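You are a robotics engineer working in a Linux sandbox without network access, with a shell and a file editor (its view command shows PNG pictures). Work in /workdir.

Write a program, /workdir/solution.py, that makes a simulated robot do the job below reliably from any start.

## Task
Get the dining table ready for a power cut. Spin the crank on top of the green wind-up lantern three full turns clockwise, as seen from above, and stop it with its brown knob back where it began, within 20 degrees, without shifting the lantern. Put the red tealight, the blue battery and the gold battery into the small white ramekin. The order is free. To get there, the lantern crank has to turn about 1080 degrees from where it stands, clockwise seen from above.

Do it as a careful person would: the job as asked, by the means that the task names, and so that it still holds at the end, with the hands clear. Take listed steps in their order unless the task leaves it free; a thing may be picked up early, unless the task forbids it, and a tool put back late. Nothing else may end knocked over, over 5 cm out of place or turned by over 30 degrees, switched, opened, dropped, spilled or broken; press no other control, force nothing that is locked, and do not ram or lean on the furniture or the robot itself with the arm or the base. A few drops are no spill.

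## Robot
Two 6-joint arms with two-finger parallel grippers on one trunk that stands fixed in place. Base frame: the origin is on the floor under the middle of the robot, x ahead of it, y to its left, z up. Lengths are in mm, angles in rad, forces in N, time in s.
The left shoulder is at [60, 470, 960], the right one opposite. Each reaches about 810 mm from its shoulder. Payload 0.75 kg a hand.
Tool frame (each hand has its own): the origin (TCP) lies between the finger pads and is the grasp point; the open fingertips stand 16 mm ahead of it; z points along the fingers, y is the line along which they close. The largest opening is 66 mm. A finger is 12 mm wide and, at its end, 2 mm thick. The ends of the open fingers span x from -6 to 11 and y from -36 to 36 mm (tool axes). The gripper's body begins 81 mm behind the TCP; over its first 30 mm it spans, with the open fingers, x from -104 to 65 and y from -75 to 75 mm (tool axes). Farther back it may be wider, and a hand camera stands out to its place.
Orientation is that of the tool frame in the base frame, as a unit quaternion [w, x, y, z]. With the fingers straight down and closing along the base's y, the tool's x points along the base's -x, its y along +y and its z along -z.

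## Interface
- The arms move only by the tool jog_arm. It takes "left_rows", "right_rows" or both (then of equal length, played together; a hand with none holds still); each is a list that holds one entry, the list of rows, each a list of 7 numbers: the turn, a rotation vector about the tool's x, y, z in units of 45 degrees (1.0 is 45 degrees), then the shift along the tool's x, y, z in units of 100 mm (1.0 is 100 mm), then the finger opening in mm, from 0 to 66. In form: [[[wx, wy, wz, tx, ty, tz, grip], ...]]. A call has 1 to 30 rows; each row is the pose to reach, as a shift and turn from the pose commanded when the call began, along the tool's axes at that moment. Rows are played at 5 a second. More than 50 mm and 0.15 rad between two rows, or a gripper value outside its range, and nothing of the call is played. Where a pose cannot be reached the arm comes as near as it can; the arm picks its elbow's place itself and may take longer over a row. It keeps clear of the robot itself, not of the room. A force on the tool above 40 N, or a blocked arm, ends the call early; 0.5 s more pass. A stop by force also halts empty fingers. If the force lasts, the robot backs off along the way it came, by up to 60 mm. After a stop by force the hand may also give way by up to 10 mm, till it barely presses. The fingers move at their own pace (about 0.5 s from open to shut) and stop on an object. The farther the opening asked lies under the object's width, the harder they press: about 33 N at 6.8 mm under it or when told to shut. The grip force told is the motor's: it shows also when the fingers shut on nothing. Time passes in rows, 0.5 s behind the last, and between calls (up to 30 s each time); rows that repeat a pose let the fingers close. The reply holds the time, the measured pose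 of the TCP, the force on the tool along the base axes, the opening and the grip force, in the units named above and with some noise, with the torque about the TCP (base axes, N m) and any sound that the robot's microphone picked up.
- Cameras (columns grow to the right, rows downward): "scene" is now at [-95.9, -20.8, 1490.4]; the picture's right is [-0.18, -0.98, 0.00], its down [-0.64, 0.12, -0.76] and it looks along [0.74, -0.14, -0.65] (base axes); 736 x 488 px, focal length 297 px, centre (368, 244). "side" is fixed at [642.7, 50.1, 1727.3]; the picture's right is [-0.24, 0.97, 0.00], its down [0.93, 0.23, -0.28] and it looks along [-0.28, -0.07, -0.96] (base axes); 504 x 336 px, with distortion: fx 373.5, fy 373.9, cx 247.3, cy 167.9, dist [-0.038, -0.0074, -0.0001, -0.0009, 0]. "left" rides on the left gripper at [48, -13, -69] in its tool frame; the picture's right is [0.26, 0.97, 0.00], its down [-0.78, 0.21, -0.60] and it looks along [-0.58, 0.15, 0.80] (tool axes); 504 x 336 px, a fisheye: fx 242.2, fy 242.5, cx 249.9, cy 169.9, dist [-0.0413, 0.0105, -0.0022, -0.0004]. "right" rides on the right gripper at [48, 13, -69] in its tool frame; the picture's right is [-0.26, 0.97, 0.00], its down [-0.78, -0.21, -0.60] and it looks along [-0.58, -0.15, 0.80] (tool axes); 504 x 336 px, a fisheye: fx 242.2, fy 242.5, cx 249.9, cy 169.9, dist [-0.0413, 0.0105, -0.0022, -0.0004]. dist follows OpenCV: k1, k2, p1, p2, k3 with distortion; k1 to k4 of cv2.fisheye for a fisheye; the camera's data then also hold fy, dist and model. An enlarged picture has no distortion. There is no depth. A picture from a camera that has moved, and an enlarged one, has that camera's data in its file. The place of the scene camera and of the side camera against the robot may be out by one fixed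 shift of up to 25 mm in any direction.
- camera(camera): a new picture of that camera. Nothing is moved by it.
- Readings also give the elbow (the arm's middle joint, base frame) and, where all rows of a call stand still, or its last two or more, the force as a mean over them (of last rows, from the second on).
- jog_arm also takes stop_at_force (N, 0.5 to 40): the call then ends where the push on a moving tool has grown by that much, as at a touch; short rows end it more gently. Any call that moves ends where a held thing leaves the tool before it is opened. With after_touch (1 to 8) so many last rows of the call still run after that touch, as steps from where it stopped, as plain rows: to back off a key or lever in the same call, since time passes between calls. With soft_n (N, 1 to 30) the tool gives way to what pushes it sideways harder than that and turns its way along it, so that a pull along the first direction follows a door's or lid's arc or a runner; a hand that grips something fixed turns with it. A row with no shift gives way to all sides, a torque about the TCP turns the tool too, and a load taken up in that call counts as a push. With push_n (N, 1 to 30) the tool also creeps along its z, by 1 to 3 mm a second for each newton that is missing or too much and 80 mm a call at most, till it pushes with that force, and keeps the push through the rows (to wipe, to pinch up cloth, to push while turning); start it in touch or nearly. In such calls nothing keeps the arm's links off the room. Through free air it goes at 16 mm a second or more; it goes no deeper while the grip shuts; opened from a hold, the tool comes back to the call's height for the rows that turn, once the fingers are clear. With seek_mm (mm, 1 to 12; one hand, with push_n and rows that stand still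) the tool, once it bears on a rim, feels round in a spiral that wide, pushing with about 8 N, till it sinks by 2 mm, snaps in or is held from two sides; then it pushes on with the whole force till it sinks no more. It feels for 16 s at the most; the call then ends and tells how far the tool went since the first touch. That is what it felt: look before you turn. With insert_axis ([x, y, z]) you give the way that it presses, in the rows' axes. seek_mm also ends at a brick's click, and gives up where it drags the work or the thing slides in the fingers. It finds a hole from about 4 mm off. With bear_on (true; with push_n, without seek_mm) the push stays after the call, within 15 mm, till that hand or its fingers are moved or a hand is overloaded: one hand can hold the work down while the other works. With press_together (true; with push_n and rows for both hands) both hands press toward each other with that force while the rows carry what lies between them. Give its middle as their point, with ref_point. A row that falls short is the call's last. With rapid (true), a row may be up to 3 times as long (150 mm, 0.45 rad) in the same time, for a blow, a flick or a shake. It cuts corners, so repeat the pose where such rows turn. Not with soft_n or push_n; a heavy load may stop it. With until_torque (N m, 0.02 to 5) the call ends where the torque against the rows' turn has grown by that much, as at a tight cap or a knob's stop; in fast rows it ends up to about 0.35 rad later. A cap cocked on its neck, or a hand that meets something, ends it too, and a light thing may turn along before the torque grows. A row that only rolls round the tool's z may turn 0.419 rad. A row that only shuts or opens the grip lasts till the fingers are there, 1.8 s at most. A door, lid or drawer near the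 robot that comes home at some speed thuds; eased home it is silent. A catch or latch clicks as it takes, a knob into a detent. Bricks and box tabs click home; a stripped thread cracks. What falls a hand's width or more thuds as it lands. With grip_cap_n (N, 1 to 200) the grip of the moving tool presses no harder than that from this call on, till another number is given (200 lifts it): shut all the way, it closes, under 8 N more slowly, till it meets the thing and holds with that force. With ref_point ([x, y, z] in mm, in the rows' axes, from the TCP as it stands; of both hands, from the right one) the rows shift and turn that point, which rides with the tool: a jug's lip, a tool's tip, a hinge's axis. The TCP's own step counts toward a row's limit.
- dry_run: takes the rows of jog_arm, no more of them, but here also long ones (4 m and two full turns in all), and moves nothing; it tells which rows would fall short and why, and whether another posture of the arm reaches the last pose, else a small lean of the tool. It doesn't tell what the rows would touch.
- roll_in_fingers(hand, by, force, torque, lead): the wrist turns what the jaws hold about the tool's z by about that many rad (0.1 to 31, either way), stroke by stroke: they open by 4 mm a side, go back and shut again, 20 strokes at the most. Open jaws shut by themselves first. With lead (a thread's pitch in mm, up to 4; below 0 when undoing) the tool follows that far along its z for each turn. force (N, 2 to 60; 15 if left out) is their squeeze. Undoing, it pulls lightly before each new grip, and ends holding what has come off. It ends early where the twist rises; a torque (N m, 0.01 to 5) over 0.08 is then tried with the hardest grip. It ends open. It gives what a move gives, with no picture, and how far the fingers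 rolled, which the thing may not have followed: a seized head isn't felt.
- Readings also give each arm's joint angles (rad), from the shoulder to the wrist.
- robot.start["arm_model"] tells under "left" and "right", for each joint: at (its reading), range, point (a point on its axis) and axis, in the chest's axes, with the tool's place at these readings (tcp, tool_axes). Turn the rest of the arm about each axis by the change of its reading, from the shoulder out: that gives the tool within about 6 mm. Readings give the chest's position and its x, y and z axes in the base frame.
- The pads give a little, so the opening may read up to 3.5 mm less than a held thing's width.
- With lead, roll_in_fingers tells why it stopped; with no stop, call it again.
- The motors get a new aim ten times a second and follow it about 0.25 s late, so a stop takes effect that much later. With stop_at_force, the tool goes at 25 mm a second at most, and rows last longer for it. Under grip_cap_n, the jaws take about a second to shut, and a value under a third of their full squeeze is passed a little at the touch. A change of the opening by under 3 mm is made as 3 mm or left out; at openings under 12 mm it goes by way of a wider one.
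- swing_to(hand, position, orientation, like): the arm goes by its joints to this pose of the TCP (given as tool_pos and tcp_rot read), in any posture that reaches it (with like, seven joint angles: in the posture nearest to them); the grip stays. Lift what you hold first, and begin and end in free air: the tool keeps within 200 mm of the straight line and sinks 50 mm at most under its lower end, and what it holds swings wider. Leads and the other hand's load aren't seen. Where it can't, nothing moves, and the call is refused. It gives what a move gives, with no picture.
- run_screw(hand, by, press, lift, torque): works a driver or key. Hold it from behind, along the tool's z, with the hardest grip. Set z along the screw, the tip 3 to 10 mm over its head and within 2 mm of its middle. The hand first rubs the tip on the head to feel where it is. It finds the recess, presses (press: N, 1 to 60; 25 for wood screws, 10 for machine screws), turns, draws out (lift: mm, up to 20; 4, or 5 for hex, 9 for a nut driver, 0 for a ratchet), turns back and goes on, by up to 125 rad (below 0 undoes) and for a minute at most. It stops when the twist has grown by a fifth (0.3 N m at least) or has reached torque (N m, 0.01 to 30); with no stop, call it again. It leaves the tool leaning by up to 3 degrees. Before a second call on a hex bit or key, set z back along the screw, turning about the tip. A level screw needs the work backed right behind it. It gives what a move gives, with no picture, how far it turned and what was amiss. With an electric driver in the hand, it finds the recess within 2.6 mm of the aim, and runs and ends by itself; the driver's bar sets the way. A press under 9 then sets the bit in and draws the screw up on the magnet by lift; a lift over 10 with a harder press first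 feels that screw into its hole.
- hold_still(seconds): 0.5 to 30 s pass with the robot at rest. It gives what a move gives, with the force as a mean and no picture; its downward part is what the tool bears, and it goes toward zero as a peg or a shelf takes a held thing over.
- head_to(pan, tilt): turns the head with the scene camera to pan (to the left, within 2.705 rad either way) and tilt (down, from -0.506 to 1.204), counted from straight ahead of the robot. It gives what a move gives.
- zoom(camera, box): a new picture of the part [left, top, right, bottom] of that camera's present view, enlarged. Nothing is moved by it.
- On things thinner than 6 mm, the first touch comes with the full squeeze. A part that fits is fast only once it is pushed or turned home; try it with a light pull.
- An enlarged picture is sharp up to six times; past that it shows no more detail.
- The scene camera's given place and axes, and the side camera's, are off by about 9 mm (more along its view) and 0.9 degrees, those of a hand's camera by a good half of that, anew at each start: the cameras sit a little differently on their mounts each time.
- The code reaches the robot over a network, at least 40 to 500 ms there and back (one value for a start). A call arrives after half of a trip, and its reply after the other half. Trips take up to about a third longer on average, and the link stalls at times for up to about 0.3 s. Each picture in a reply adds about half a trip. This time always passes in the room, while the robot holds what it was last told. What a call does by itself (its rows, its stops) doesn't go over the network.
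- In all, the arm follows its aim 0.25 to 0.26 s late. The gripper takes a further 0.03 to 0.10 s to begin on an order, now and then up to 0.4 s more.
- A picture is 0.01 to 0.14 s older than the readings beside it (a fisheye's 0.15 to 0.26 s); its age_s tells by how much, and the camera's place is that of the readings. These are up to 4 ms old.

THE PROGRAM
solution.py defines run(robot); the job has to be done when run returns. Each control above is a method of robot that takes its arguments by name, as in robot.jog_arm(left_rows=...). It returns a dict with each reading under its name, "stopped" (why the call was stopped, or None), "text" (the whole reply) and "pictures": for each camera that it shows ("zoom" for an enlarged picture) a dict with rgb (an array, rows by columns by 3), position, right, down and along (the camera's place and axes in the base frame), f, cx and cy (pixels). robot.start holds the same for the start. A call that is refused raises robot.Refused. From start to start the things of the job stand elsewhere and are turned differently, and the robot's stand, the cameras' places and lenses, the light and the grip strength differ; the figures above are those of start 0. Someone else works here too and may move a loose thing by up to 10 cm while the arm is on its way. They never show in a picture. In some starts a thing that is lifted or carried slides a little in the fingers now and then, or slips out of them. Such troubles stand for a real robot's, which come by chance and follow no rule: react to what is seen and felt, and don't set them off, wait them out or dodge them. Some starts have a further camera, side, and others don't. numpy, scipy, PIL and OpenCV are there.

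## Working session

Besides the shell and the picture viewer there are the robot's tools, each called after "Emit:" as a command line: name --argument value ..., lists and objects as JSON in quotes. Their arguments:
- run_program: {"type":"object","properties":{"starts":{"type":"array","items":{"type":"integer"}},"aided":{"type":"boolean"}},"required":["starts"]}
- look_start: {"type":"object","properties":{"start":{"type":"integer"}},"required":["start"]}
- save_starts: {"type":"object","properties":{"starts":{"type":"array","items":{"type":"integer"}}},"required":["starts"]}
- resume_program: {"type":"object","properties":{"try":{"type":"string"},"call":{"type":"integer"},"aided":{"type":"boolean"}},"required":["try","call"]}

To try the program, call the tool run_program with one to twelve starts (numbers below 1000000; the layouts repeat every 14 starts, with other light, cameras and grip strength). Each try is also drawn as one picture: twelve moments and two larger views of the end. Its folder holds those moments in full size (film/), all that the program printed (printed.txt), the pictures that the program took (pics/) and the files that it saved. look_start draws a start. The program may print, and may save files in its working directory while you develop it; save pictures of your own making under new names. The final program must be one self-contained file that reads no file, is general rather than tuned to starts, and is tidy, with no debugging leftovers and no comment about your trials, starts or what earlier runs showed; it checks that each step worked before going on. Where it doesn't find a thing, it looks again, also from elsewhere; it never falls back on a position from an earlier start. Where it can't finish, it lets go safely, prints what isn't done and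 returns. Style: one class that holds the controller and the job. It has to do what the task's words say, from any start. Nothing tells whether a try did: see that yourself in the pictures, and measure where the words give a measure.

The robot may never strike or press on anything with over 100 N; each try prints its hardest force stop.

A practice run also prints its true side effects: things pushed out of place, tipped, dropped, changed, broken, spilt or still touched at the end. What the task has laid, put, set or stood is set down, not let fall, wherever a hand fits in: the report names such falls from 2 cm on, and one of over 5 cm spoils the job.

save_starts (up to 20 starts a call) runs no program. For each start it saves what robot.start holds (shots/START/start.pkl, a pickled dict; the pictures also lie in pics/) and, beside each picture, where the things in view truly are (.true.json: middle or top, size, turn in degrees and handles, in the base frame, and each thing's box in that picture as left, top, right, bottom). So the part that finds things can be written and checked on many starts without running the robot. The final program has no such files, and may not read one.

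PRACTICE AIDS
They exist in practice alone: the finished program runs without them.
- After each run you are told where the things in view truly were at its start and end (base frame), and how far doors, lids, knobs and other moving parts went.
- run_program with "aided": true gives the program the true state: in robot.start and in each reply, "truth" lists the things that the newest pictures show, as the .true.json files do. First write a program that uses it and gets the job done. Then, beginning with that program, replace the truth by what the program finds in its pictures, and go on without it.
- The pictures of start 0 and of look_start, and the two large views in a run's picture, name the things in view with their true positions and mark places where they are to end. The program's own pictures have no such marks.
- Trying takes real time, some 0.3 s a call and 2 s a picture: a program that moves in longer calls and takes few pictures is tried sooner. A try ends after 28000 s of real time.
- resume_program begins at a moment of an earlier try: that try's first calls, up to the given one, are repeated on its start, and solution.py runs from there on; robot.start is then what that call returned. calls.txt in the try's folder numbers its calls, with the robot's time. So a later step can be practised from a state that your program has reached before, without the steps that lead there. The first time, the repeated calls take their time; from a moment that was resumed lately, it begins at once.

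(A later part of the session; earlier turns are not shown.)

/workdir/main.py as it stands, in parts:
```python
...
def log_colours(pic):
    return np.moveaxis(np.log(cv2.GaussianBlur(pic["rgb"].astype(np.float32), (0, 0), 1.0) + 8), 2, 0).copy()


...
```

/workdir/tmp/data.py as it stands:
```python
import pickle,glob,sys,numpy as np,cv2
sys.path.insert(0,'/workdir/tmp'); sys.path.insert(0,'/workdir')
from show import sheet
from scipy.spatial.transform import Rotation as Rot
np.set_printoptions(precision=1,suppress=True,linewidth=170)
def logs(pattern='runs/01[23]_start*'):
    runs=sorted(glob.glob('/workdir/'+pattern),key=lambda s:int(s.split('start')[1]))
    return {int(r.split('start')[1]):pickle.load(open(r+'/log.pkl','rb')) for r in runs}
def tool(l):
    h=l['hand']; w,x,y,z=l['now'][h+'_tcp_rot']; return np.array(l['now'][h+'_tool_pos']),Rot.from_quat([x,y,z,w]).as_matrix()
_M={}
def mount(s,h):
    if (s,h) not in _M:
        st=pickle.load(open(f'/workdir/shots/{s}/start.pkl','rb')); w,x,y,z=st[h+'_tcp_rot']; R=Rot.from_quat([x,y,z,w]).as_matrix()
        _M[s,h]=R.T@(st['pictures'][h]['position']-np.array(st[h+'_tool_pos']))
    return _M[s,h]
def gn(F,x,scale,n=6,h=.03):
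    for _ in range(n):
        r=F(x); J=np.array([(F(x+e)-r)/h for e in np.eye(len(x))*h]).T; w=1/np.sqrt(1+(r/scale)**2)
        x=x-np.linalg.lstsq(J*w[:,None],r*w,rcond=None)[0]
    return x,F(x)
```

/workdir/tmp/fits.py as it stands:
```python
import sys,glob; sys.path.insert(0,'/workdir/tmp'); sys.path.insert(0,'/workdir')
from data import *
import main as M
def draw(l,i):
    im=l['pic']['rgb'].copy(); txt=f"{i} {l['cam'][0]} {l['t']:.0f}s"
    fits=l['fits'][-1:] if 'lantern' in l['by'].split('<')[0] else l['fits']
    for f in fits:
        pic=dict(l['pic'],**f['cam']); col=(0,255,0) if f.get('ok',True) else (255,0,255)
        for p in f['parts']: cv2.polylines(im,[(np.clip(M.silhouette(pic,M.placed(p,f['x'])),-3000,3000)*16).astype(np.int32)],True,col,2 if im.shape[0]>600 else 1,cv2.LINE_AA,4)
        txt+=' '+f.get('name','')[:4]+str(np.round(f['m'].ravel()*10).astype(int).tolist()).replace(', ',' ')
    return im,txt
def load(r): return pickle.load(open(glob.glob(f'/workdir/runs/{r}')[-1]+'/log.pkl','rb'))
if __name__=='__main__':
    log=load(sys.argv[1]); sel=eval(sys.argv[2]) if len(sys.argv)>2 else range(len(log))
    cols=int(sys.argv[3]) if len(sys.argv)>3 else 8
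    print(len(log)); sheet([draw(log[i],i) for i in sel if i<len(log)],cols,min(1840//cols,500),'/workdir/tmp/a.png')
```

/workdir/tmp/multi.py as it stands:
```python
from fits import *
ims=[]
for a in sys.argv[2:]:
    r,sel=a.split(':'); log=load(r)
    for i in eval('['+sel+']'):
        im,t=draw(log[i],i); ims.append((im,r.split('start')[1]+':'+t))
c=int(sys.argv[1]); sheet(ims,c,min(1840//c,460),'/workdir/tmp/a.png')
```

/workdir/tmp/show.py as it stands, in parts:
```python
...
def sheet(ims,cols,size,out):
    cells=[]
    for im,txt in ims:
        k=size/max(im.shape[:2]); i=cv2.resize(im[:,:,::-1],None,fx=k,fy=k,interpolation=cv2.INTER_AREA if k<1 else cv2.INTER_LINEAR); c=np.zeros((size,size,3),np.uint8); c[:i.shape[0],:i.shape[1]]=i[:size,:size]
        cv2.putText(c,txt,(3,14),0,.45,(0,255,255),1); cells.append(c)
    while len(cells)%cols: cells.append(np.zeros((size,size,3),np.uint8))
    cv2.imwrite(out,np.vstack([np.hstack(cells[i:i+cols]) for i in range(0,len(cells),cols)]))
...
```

View /workdir/runs/030_start3/film.png

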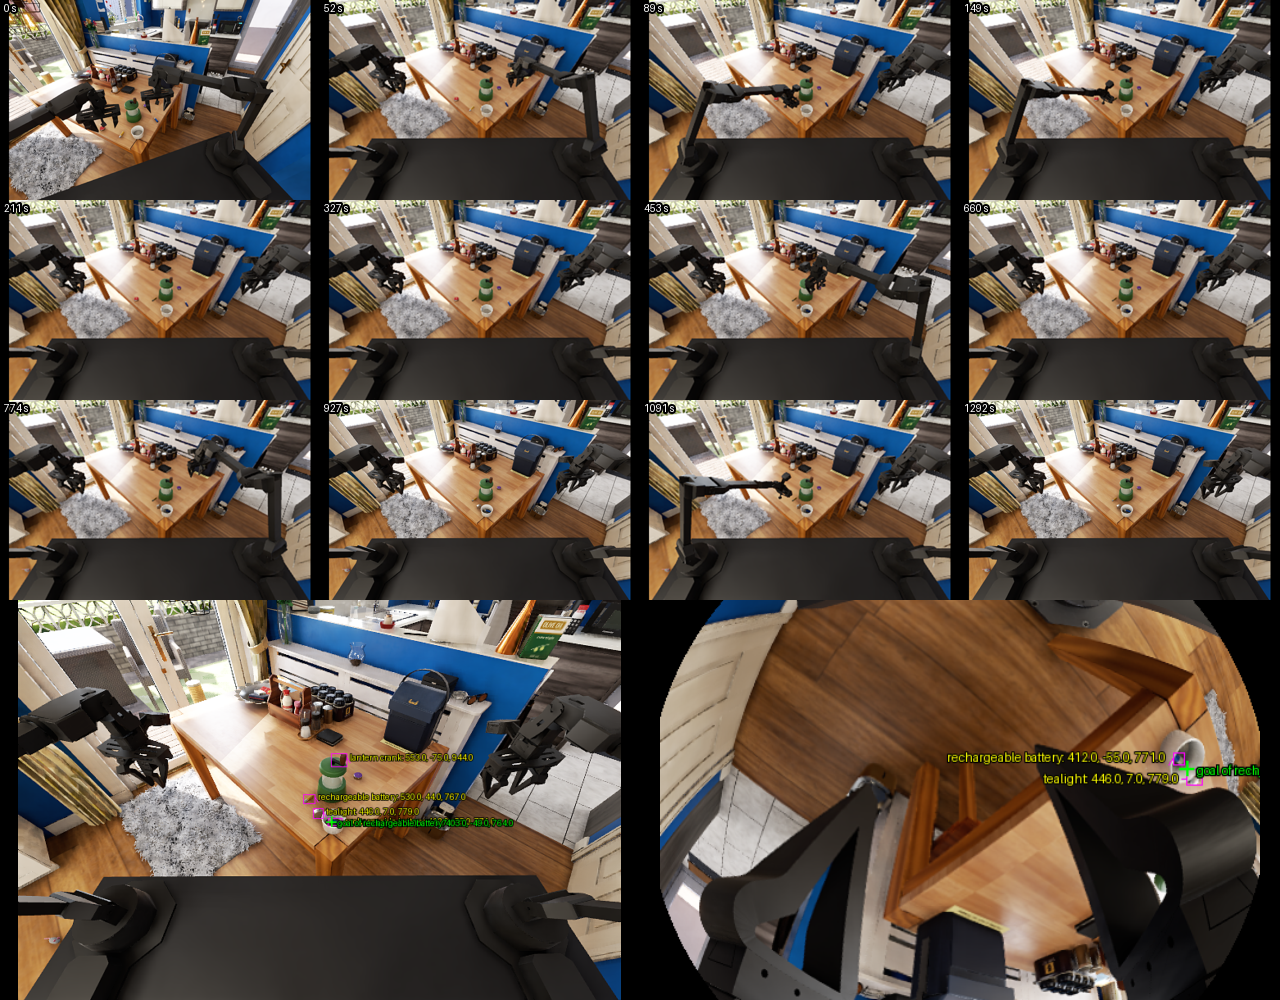

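```bash
cd /workdir/tmp; python3 multi.py 5 030_start3:29,31,32,39,53,66,98,101,104,105
```

```text
(no output)
```

View /workdir/tmp/a.png

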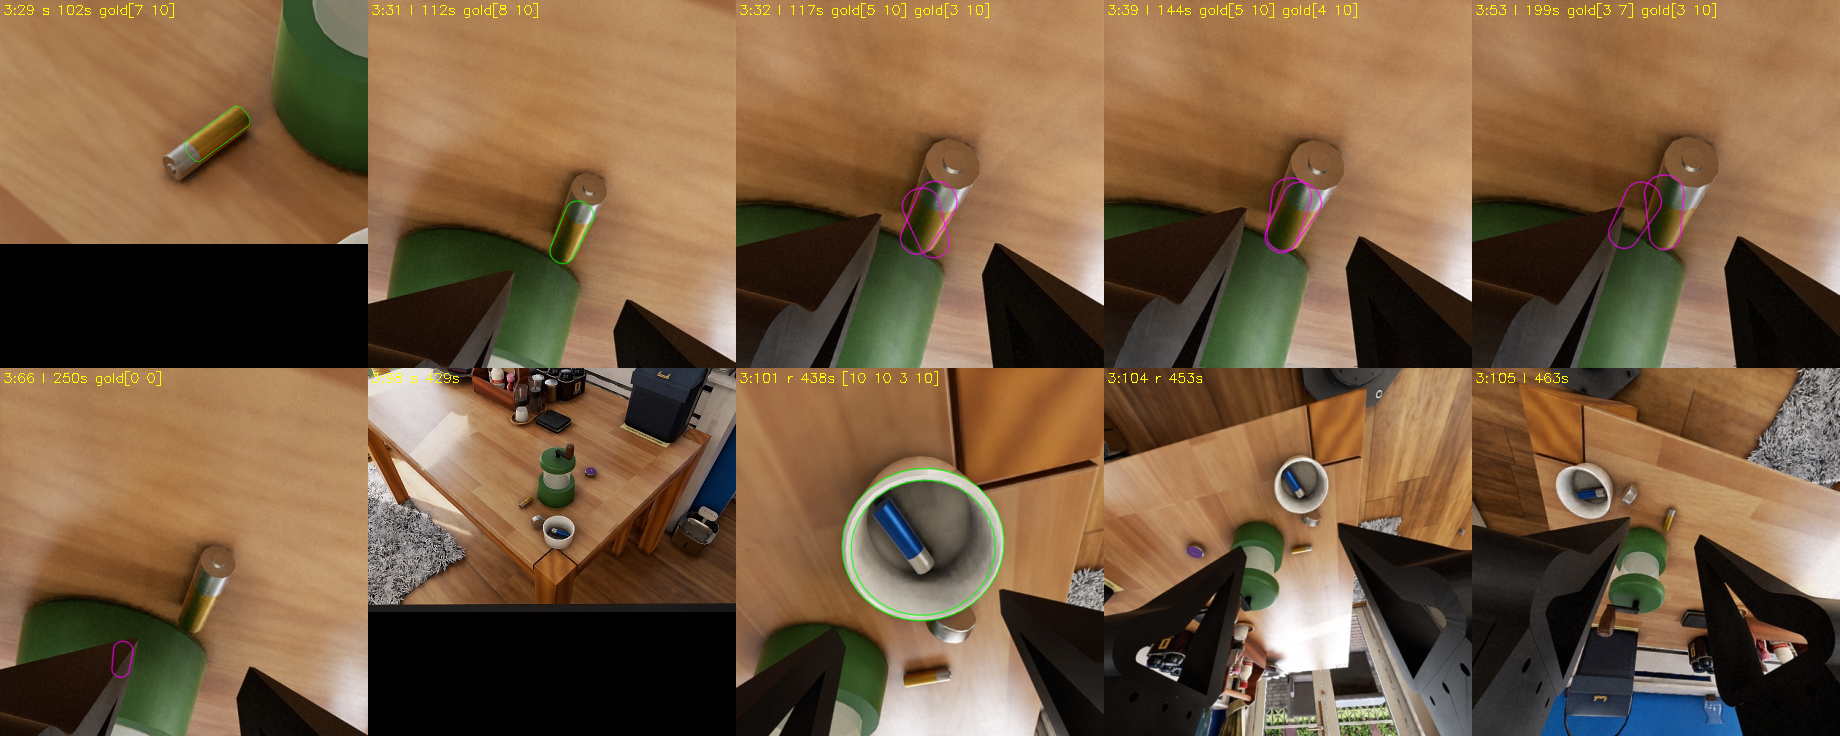

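```bash
cd /workdir/tmp; python3 - <<'E'
from fits import *
log=load('030_start3'); ims=[]
for i in (32,66):
    l=log[i]; im=l['pic']['rgb']; r,g,b=M.log_colours(l['pic']); c=(slice(250,560),slice(230,540)) 
    print(im.shape)
    H=im.shape[0]; c=(slice(int(H*.3),int(H*.85)),slice(int(H*.3),int(H*.85)))
    f=lambda a,lo,hi: cv2.applyColorMap(np.clip((a[c]-lo)/(hi-lo)*255,0,255).astype(np.uint8),cv2.COLORMAP_JET)[...,::-1].copy()
    ims+=[(im[c].copy(),str(i)),(f(r-g,-.5,.5),'r-g +-.5'),(f(g-b,0,1.5),'g-b 0..1.5'),(f(3*g-2*r-b,-.5,1),'hue -.5..1'),(f(r,3,5.5),'r 3..5.5')]
sheet(ims,5,360,'a.png')
E
grep -n . ../runs/030_start3/calls.txt | awk '$2>405 && $2<440' | tr '\n' ';'
```

```text
(504, 504, 3)
(504, 504, 3)
259:259 405.1 s jog_arm;260:260 406.4 s jog_arm;261:261 407.8 s jog_arm;262:262 408.9 s jog_arm;263:263 410.7 s jog_arm;264:264 413.0 s jog_arm;265:265 417.5 s jog_arm;266:266 418.9 s hold_still;267:267 420.0 s swing_to;268:268 421.6 s hold_still;269:269 422.7 s swing_to;270:270 424.2 s jog_arm;271:271 429.1 s jog_arm;272:272 429.5 s zoom;273:273 430.2 s zoom;274:274 430.9 s zoom;275:275 432.4 s jog_arm;276:276 436.8 s jog_arm;277:277 438.4 s hold_still;278:278 438.7 s zoom;
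```

View /workdir/tmp/a.png

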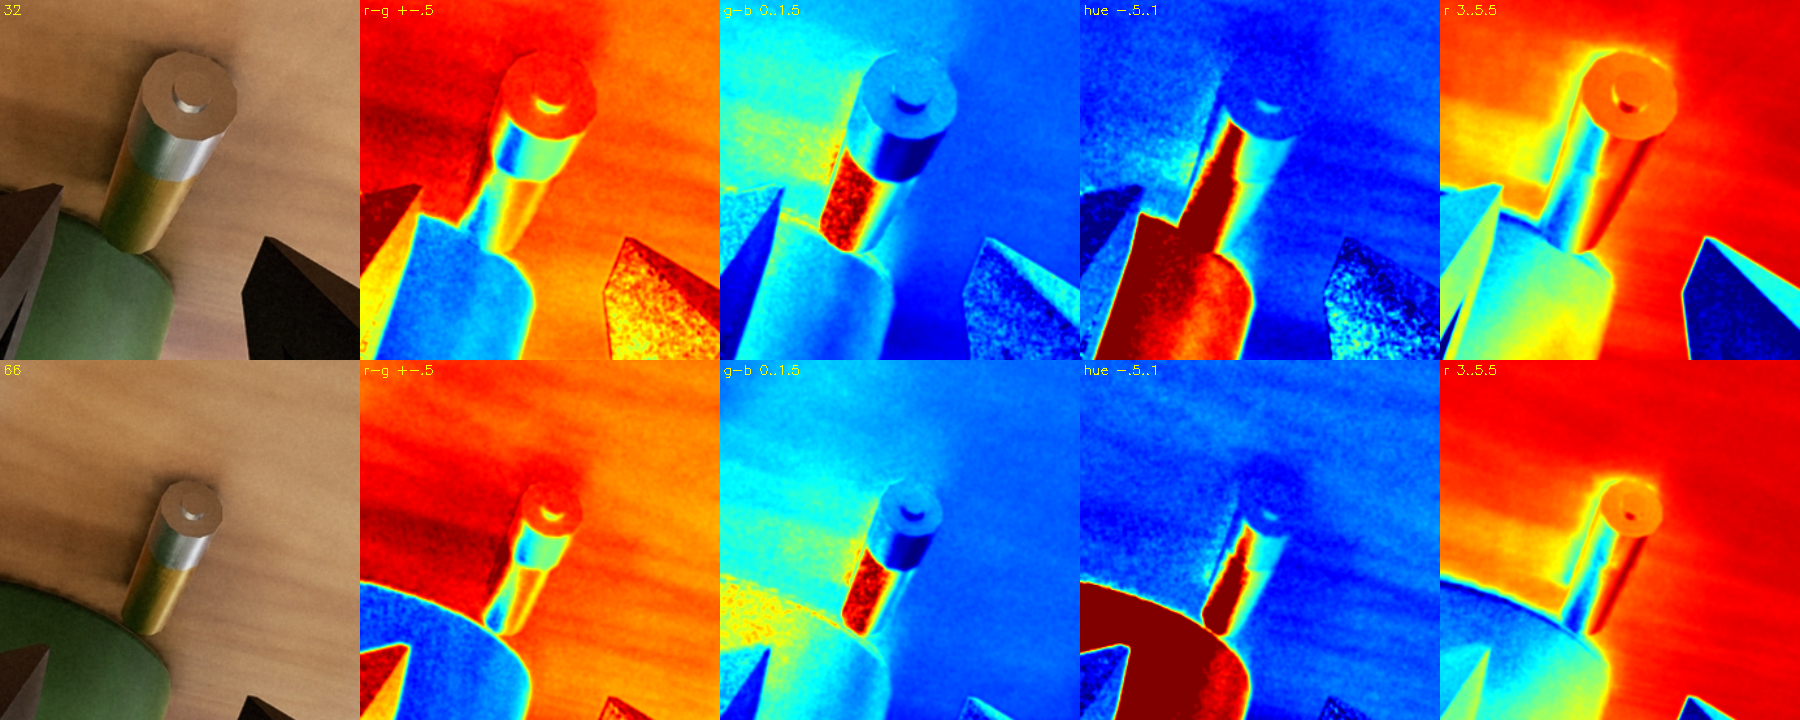

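```bash
cd /workdir && wc -l main.py dev.py && sed -n 1,420p main.py
```

```text
 1174 main.py
   40 dev.py
 1214 total
"""Readies the table for a power cut: puts the batteries and the tealight into the ramekin and winds the lantern.

Lengths are in mm. A thing's pose is (x, y, z, lean about x, lean about y, turn), with the angles in degrees.
An arm's posture is its six moving joints in rad, mirrored so that both arms share one model.
"""
import itertools

import cv2
import numpy as np
from scipy.optimize import least_squares
from scipy.spatial.transform import Rotation

HANDS = ("left", "right")
UP = np.array([0.0, 0.0, 1.0])
norm = np.linalg.norm


# ---------------------------------------------------------------- geometry

def unit(v):
    return v / norm(v)


def turn(vector):
    return cv2.Rodrigues(np.array(vector, float))[0]


def rot_y(a):
    return turn((0, a, 0))


def rot_z(a):
    return turn((0, 0, a))


def rotvec(R):
    return Rotation.from_matrix(R).as_rotvec()


def wrapped(angle, period=360):
    return (angle + period / 2) % period - period / 2


def axes_of(x):
    return turn(np.radians([x[3], x[4], 0])) @ rot_z(np.radians(x[5]))


def placed(points, x):
    return x[:3] + points @ axes_of(x).T


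def lathe(*profile):
    """Points on the rings (radius, height) of a round body."""
    a = np.linspace(0, 2 * np.pi, 36, endpoint=False)
    return np.vstack([np.c_[r * np.cos(a), r * np.sin(a), np.full(36, z)] for r, z in profile])


def block(*spans):
    return np.array(list(itertools.product(*(np.linspace(a, b, abs(b - a) // 19 + 2) for a, b in spans))))


def finger(opening, side, length):
    """The corners of a finger's wedge-shaped end, in the tool frame."""
    return np.array([(x, side * y, 16 - h) for h in (0, length) for x in (-2.5 - 0.318 * h, 7.5 + 0.202 * h)
                     for y in (opening / 2 + 0.085 * h, opening / 2 + 1.6 + 0.428 * h)])


def finger_points(opening):
    """Points all along the edges of both fingers, in the tool frame."""
    tips = [finger(opening, side, h)[4:] for side in (1, -1) for h in (*range(0, 48, 4), 54, 62)]
    return np.vstack(tips + [block((-31, 31), (-27 - int(opening) // 2, 27 + int(opening) // 2), (-56, -69))])


def tool_frames(yaws, pitches, rolls):
    """Orientations with the fingers down, leaning by pitch about the closing line and by roll across it."""
    for yaw, pitch, roll in itertools.product(np.radians(yaws), np.radians(pitches), np.radians(rolls)):
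        yield rot_z(yaw) @ turn((roll, 0, 0)) @ rot_y(np.pi - pitch), pitch, roll


GRIPPER_BODY = np.vstack([block((-38, 32), (-75, 75), (-78, -104)), block((38, 65), (-26, 26), (-69, -97)),
                          block((-62, -110), (-22, 22), (-95, -145)), block((-32, 32), (-32, 32), (-110, -230))])

# The lantern, about the middle of its cap's top, with the crank along x.
CRANK, KNOB_RADIUS = 40.0, 12.0
LANTERN_BASE = lathe((61.8, -150), (55.5, -91.6))
LANTERN_CAP = lathe((51.5, -21.3), (51.5, -10.5), (49.5, -3.4), (20, 0))
KNOB = lathe((7.6, 21), (KNOB_RADIUS, 40.2), (11.1, 58.7), (8.8, 61.9)) + (CRANK, 0, 0)

# The other things: the ramekin about the middle of its rim, the rest about their middles.
# A battery lies along x with its bare end ahead, so the coloured sleeve sits back from its middle.
# mark: the coloured part; patch: its size in plan; edge: the share of its outline that has to show as an edge.
RAMEKIN_DEPTH, RAMEKIN_FLOOR, RAMEKIN_MOUTH = 40.0, 33.0, 38.6
SLEEVE_BACK = 8.7
SLEEVE = lathe((6.5, -17), (6.5, 17))[:, [2, 0, 1]] - (SLEEVE_BACK, 0, 0)
BATTERY = dict(height=7.2, width=14.5, mark=SLEEVE, patch=(35, 14), edge=0.45, radius=27,
               body=lathe(*((7.2, s) for s in np.linspace(-25, 25, 7)))[::3, [2, 0, 1]])
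THINGS = {
    "blue battery": BATTERY,
    "gold battery": dict(BATTERY, mark=SLEEVE * (1, 0.94, 0.94), edge=0.28),       # its flanks mirror the table
    "red tealight": dict(height=7.2, width=38.0, mark=lathe((18, 7)), patch=(31, 31), edge=0.45, radius=20,
                         body=lathe((19, -7.2), (10, -7.2), (19, 7.5))[::2]),
    "ramekin": dict(height=44.0, mark=lathe((43.2, 0)), patch=(90, 74), radius=44),
    "lantern": dict(height=146.0, radius=62),
}
BATTERIES = ("blue battery", "gold battery")
LOOSE = BATTERIES + ("red tealight",)

# How the level, open hand meets the knob in each half turn. Side 1 pushes leftwards with the right finger, side -1
# rightwards with the left one. Against the knob's course (0 is straight away from the shoulder): the hand's yaw, and
# how far the knob stands ahead of the fingertips. The yaw keeps the push near the course, so the lantern stays put.
STROKES = {1: ((-10, 32, 53, 137, 185), (-42, -42, -42, 42, 42), (-5, -3, -9, -21, -37)),
           -1: ((0, 38, 95, 115, 140, 167, 190), (-42, -42, 15, 15, 15, 42, 42), (5, -7, -16, -22, -18, -10, -5))}
WINDING = 1080.0
CRANK_OPENING = 64.0
GRIP_N = 20


# ---------------------------------------------------------------- pictures

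def project(pic, points):
    d = np.atleast_2d(points) - pic["position"]
    x, y, z = d @ pic["right"], d @ pic["down"], d @ pic["along"]
    scale = 1 / np.maximum(z, 1e-6)
    if pic.get("model") == "fisheye":
        r = np.hypot(x, y)
        t = np.arctan2(r, z)
        scale = t * (1 + sum(k * t ** (2 * i + 2) for i, k in enumerate(pic["dist"]))) / np.maximum(r, 1e-9)
    return np.c_[pic["cx"] + pic["f"] * x * scale, pic["cy"] + pic.get("fy", pic["f"]) * y * scale]


def rays(pic, pixels):
    return pic["along"] + (np.atleast_2d(pixels) - (pic["cx"], pic["cy"])) / pic["f"] @ [pic["right"], pic["down"]]


def on_level(pic, pixels, z):
    d = rays(pic, pixels)
    return pic["position"] + d * (z - pic["position"][2]) / np.minimum(d[:, 2:], -1e-3)


def at_height(pic, x, z):
    """The pose slid along the line of sight to the level z, and set level."""
    return np.r_[on_level(pic, project(pic, x[:3]), z)[0], 0, 0, x[5]]


def pixels_per_mm(pic, point):
    return pic["f"] / max((point - pic["position"]) @ pic["along"], 20)


def spans_for(pic, x, lengths):
    """These lengths at the pose x, in pixels."""
    return [max(3, round(length * pixels_per_mm(pic, x[:3]))) for length in lengths]


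def carried(pic, p, R):
    """The picture with its camera turned by R and shifted by p."""
    return dict(pic, position=p + R @ pic["position"], **{k: R @ pic[k] for k in ("right", "down", "along")})


def log_colours(pic):
    return np.moveaxis(np.log(cv2.GaussianBlur(pic["rgb"].astype(np.float32), (0, 0), 1.0) + 8), 2, 0).copy()


def colour_of(name, pic):
    """A mask of the thing's colour, and a score that is high on the thing and low beside it."""
    r, g, b = log_colours(pic)
    yellow = 2 * g - r - b
    yellow -= np.median(yellow)
    dark = np.float32(np.percentile(r, 70)) - r
    if name == "red tealight":
        return (yellow < -0.6) & (r - b > 0.7), np.clip(-yellow, 0, 1.0)
    if name == "blue battery":
        return (b - r > 0.45) & (g - r > 0.15), np.clip(b - r, -0.7, 0.7)
    if name == "gold battery":
        hue = np.where(r - g > 0.03, 3 * g - 2 * r - b, -1)
        return (hue > 0.1) & (r > 4.0), np.clip(hue, -0.15, 0.25)
    if name == "ramekin":
        return (r - b < 0.36) & (g > 4.5), 2 * np.clip(b - r, -0.55, 0) + 0.5 * b
    if name == "lantern":
        return (g - r > 0.12) & (g - b > 0.25), np.clip(g - r, -0.4, 0.25)
    if name == "knob":
        score = np.clip(np.minimum(3.3 * (r - g), 2 * dark), 0, 1)
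        return score > 0.55, score
    return dark > 0.55, np.clip(dark, 0.15, 0.7)


def patches(mask, bridge):
    """The pixels (column, row) of each larger patch of the mask, with gaps up to that wide bridged."""
    mask = cv2.morphologyEx(mask.astype(np.uint8), cv2.MORPH_CLOSE, np.ones((int(bridge) | 1,) * 2))
    _, labels, stats, _ = cv2.connectedComponentsWithStats(mask)
    largest = 1 + np.argsort(-stats[1:, cv2.CC_STAT_AREA])[:30]
    return [np.argwhere(labels == k)[:, ::-1] for k in largest if stats[k, cv2.CC_STAT_AREA] > 30]


def spot(pic, name, z):
    """Rough poses on the level z of the patches that have the thing's colour and about its size, best first."""
    shape, found = THINGS[name], []
    scale = pic["f"] / (pic["position"][2] - z)
    for pixels in patches(colour_of(name, pic)[0] & ~pic["hidden"], 3 * scale):
        points = on_level(pic, pixels, z)
        spread, directions = np.linalg.eigh(np.cov(points[:, :2].T))
        misfit = np.abs(np.log(np.sqrt(12 * np.abs(spread[::-1]) + 1) / shape["patch"])).max()
        if misfit < 0.6:
            x = np.array([0, 0, 0, 0, 0, np.degrees(np.arctan2(directions[1, 1], directions[0, 1]))])
            x[:2] = (points.mean(0) - placed(shape["mark"], x).mean(0))[:2]
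            found.append((misfit, x + (0, 0, z, 0, 0, 0)))
    return [x for _, x in sorted(found, key=lambda f: f[0])]


def silhouette(pic, points):
    return cv2.convexHull(project(pic, points).astype(np.float32))[:, 0].astype(float)


def sides(polygon):
    edge = np.roll(polygon, -1, 0) - polygon
    length = np.maximum(norm(edge, axis=1), 1e-6)
    return edge, length, np.c_[edge[:, 1], -edge[:, 0]] / length[:, None]


def outside(polygon, pixels):
    """How far each pixel lies outside a convex polygon."""
    _, length, normal = sides(polygon)
    return (pixels @ normal.T - (polygon * normal).sum(1))[:, length > 0.05].max(1, initial=-1e3)


def fill(pic, bodies, grow=0):
    mask = np.zeros(pic["rgb"].shape[:2], np.uint8)
    for body in bodies:
        polygon = np.round(np.clip(silhouette(pic, body), -1e4, 1e4)).astype(np.int32)
        cv2.fillConvexPoly(mask, polygon, 1)
        if grow:
            cv2.polylines(mask, [polygon], True, 1, 2 * grow)
    return mask > 0


def edges_near(score, polygon, span, hidden):
    """The pixels near a polygon where the score falls most steeply outwards; how many of its samples are in sight,
    and how many there are."""
    edge, length, normal = sides(polygon)
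    ends = np.cumsum(length)
    s = np.arange(0, ends[-1], max(min(4.0, ends[-1] / 60), ends[-1] / 600))[:-1]
    i = np.searchsorted(ends, s)
    at, normal = polygon[i] + edge[i] * (1 - (ends[i] - s) / length[i])[:, None], normal[i]
    seen = ((at > 4) & (at < np.array(score.shape[::-1]) - 5)).all(1)
    seen[seen] = ~hidden[at[seen, 1].astype(int), at[seen, 0].astype(int)]
    at, normal = at[seen], normal[seen]
    if len(at) == 0:
        return at, 0, len(s)
    t = np.arange(-span - 3, span + 4.0)
    where = (at[:, None] + t[:, None] * normal[:, None]).astype(np.float32)
    profile = cv2.remap(score, where, None, cv2.INTER_LINEAR, borderMode=cv2.BORDER_REPLICATE)
    drop = profile[:, :-4] - profile[:, 4:]
    k = drop[:, 1:-1].argmax(1) + 1
    a, b, c = (drop[np.arange(len(k)), k + j] for j in (-1, 0, 1))
    shift = t[k + 2] + np.clip(0.5 * (a - c) / np.minimum(a - 2 * b + c, -1e-6), -1, 1)
    return (at + shift[:, None] * normal)[b > max(0.1, 0.3 * np.percentile(b, 75))], len(at), len(s)


def fit(pic, parts, x, doubt, spans, prior=None):
    """Moves convex parts (points and score picture; later ones stand in front) onto their edges. Gives the pose, and
    for each part the share of its visible outline that lies on an edge and the share of its outline in sight."""
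    x = np.array(x, float)
    prior = x if prior is None else prior

    def misses(x):
        return [outside(silhouette(pic, placed(points, x)), at) for (points, _), (at, _, _) in zip(parts, found)]

    for span in spans:
        bodies = [placed(points, x) for points, _ in parts]
        found = [edges_near(score, silhouette(pic, bodies[k]), span, pic["hidden"] | fill(pic, bodies[k + 1:], 4))
                 for k, (_, score) in enumerate(parts)]
        for _ in range(3):
            r = np.concatenate(misses(x))
            J = np.array([(np.concatenate(misses(x + e)) - r) / 0.02 for e in np.eye(6) * 0.02]).T
            weight, hold = 1 / (1 + (4 * r / span) ** 2), (span / 2 / np.array(doubt)) ** 2
            x = x - np.linalg.solve(J.T @ (J * weight[:, None]) + np.diag(hold),
                                    J.T @ (r * weight) + hold * (x - prior))
    return x, np.array([(np.sum(np.abs(r) < 1.8) / max(n, 1), n / total) for r, (_, n, total) in zip(misses(x), found)])


def align(pic, mask, parts, x, slack):
    """The pose, shifted square to the view by up to slack, that best lays the parts on the mask."""
    scale = pixels_per_mm(pic, x[:3])
    pad = int(slack * scale / 4) + 1
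    layers = np.where(mask, 1, -0.7) * ~pic["hidden"], fill(pic, [placed(points, x) for points in parts])
    evidence, shape = (cv2.resize(a.astype(np.float32), None, fx=0.25, fy=0.25, interpolation=cv2.INTER_AREA)
                       for a in layers)
    match = cv2.matchTemplate(np.pad(evidence, pad), shape, cv2.TM_CCORR)
    down, right = (np.array(np.unravel_index(match.argmax(), match.shape)) - pad) * 4 / scale
    return np.r_[x[:3] + right * pic["right"] + down * pic["down"], x[3:]]


def fit_rim(pic, x, slack, rise, doubt):
    """The ramekin's pose, sought within slack of x and within rise of its height, or None."""
    score = colour_of("ramekin", pic)[1]
    known = np.pad(np.where(pic["hidden"], np.nan, score), 1, constant_values=np.nan)
    centres = x[:3] + np.mgrid[-slack:slack + 1:3, -slack:slack + 1:3, -rise:rise + 1:3].reshape(3, -1).T

    def ring(radius):
        at = project(pic, (centres[:, None] + lathe((radius, 0))).reshape(-1, 3))
        column, row = np.clip(at + 1.5, 0, np.array(known.shape[::-1]) - 1).astype(int).T
        return known[row, column].reshape(len(centres), -1)

    rim = ring(41)
    gain = np.nansum(np.clip(rim - ring(46), -0.25, 0.25), 1) + np.nansum(np.clip(rim - ring(35), -0.25, 0.1), 1)
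    x = np.r_[centres[gain.argmax()], 0, 0, 0]
    # Where the white wall backs the rim's outer edge, its inner edge shows instead.
    edges = [(THINGS["ramekin"]["mark"], score), (lathe((RAMEKIN_MOUTH, 0)), -score)]
    x, (outer, inner) = fit(pic, edges, x, doubt, spans_for(pic, x, (2.5, 1.8, 1.2, 0)))
    return x if outer[0] > 0.3 and outer[0] + inner[0] > 0.7 and outer[1] > 0.5 else None


def fit_mark(pic, name, mark, x, doubt):
    """The pose at which the thing's coloured part fits the picture, or None."""
    mask, score = colour_of(name, pic)
    x, ((on_edge, in_sight),) = fit(pic, [(mark, score)], x, doubt, spans_for(pic, x, (5, 2.5, 1.2, 0)))
    inner, near, far = (fill(pic, [placed(mark, x)], by) & ~pic["hidden"] for by in (0, *spans_for(pic, x, (2, 6))))
    around = far & ~near
    coloured = mask[inner].sum() > 0.4 * inner.sum() and mask[around].sum() < 0.15 * around.sum()
    return x if on_edge > THINGS[name]["edge"] and in_sight > 0.35 and coloured else None


def fit_lantern(pic, x, slack, swing, doubt):
    """The lantern's pose, with the crank's angle (sought within swing) as its turn, or None."""
    green, green_score = colour_of("lantern", pic)
    brown, brown_score = colour_of("knob", pic)
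    body = [(LANTERN_BASE, green_score), (LANTERN_CAP, green_score)]
    for _ in range(2 if slack else 0):
        x = align(pic, green, (LANTERN_BASE, LANTERN_CAP), x, slack)
    prior = x
    x, _ = fit(pic, body, x, doubt, (30, 15, 8, 5) if slack else (16, 8, 5))
    evidence = np.where(brown, 1, -1) * ~pic["hidden"]
    x[5] = max(x[5] + np.arange(-swing, swing + 1, 3),
               key=lambda a: evidence[fill(pic, [placed(KNOB, np.r_[x[:5], a])])].sum())
    x, (_, cap, knob) = fit(pic, body + [(KNOB, brown_score)], x, doubt, (10, 5, 3), np.r_[prior[:5], x[5]])
    return x if cap[0] > 0.3 and knob[0] > 0.35 and knob[1] > 0.4 else None


def reversed_battery(x):
    """The battery's pose with the same sleeve, but with its bare end the other way."""
    return np.r_[placed(np.array([-2 * SLEEVE_BACK, 0, 0]), x), x[3:5], x[5] + 180]


def bare_end_evidence(pic, x):
    """Positive if grey metal shows where the pose has the battery's bare end rather than at its other end."""
    r, _, b = log_colours(pic)
    end = lathe((3, 13), (3, 21))[:, [2, 0, 1]]
    areas = [fill(pic, [placed(end, y)]) & ~pic["hidden"] for y in (x, reversed_battery(x))]
    ahead, behind = (np.median(np.abs(r - b)[area]) if area.any() else 0.45 for area in areas)
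    return behind - ahead


# ---------------------------------------------------------------- the robot and its job

class PowerCut:
    """The arms' controller, the use of the cameras, and the job. Trouble in a step is raised as RuntimeError."""

    def __init__(self, robot):
        self.robot, self.now = robot, robot.start
        model = robot.start["arm_model"]
        arm = np.array(model["right"]["point"] + [model["right"]["tcp"]])
        self.shoulder = {h: np.add(model[h]["point"][1], robot.start["chest position"]) for h in HANDS}
        self.links = norm(np.diff(arm[[1, 3, 5, 7]], axis=0), axis=1)
        self.bend = np.arccos(unit(arm[3] - arm[1]) @ UP) - model["right"]["at"][1]
        self.sent = {}                                              # the posture last commanded
        self.grip = {h: CRANK_OPENING for h in HANDS}
        self.offset = {h: np.zeros(6) for h in HANDS}               # true joint angles less their readings
        self.falling = {h: np.zeros(6, int) for h in HANDS}         # 1 for a joint whose angle last went down
        self.lag = {h: np.array([[-2.5, 5, -1, -3.5, -2, -4], [2.5, -2, 15, 3.5, 6, 4]]) / 1000 for h in HANDS}
        self.camera = {}                                            # for the hands, in the tool frame
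        for h in HANDS:
            p, R = self.read_pose(h)
            self.camera[h] = carried(robot.start["pictures"][h], -R.T @ p, R.T)
        self.camera_shift = {"scene": np.zeros(3)}                  # corrections of the cameras' given places
        self.sightings = {h: [] for h in HANDS}
        self.table = None
        self.table_for = {}                                         # the table's height as each arm reckons it
        self.where = {}
        self.held = None
        self.contents = {}                                          # poses from the middle of the ramekin's rim
        self.knob = self.knob_goal = None                           # angles that count whole turns
        self.wound = False
        self.tries = 0                                              # how often the present step has failed
        self.tidy = True                                            # whether the hands are empty and clear between steps

    # ------------------------------------------------------------ arm model

    def read_pose(self, hand):
        w, x, y, z = self.now[hand + "_tcp_rot"]
        return np.array(self.now[hand + "_tool_pos"], float), Rotation.from_quat([x, y, z, w]).as_matrix()

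    def posture(self, hand):
        mirror = -1 if hand == "left" else 1
        q = np.delete(self.now[hand + "_joint angles"], 2) * (mirror, 1, 1, mirror, 1, mirror)
        return q + (0, self.bend, -self.bend, 0, 0, 0) + self.offset[hand]

    def pose(self, hand):
        return self.tool_at(hand, self.posture(hand))

    def tool_at(self, hand, q):
        upper = rot_z(q[0]) @ rot_y(q[1])
        fore = upper @ rot_y(q[2])
        R = fore @ rot_z(q[3]) @ rot_y(q[4]) @ rot_z(q[5])
        return self.shoulder[hand] + self.links @ [upper[:, 2], fore[:, 2], R[:, 2]], R

    def joints(self, hand, p, R, reach=600):
        """The elbow-up posture for a pose of the tool, or None if the joints don't allow it."""
        upper, fore, tool = self.links
        wrist = p - tool * R[:, 2] - self.shoulder[hand]
        d = norm(wrist)
        if not 200 < d < reach:
            return None
        line, azimuth = np.arctan2(norm(wrist[:2]), wrist[2]), np.arctan2(wrist[1], wrist[0])
        a = line - np.arccos((upper ** 2 + d ** 2 - fore ** 2) / (2 * upper * d))
        b = line + np.arccos((fore ** 2 + d ** 2 - upper ** 2) / (2 * fore * d))
        M = (rot_z(azimuth) @ rot_y(b)).T @ R
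        q = np.array([azimuth, a, b - a, np.arctan2(M[1, 2], M[0, 2]), np.arccos(np.clip(M[2, 2], -1, 1)),
                      np.arctan2(M[2, 1], -M[2, 0])])
        return q if 0.17 < q[4] < 2.1 and max(abs(q[3]), abs(q[5])) < 2.95 else None

    def level_posture(self, hand, tips, heading):
```

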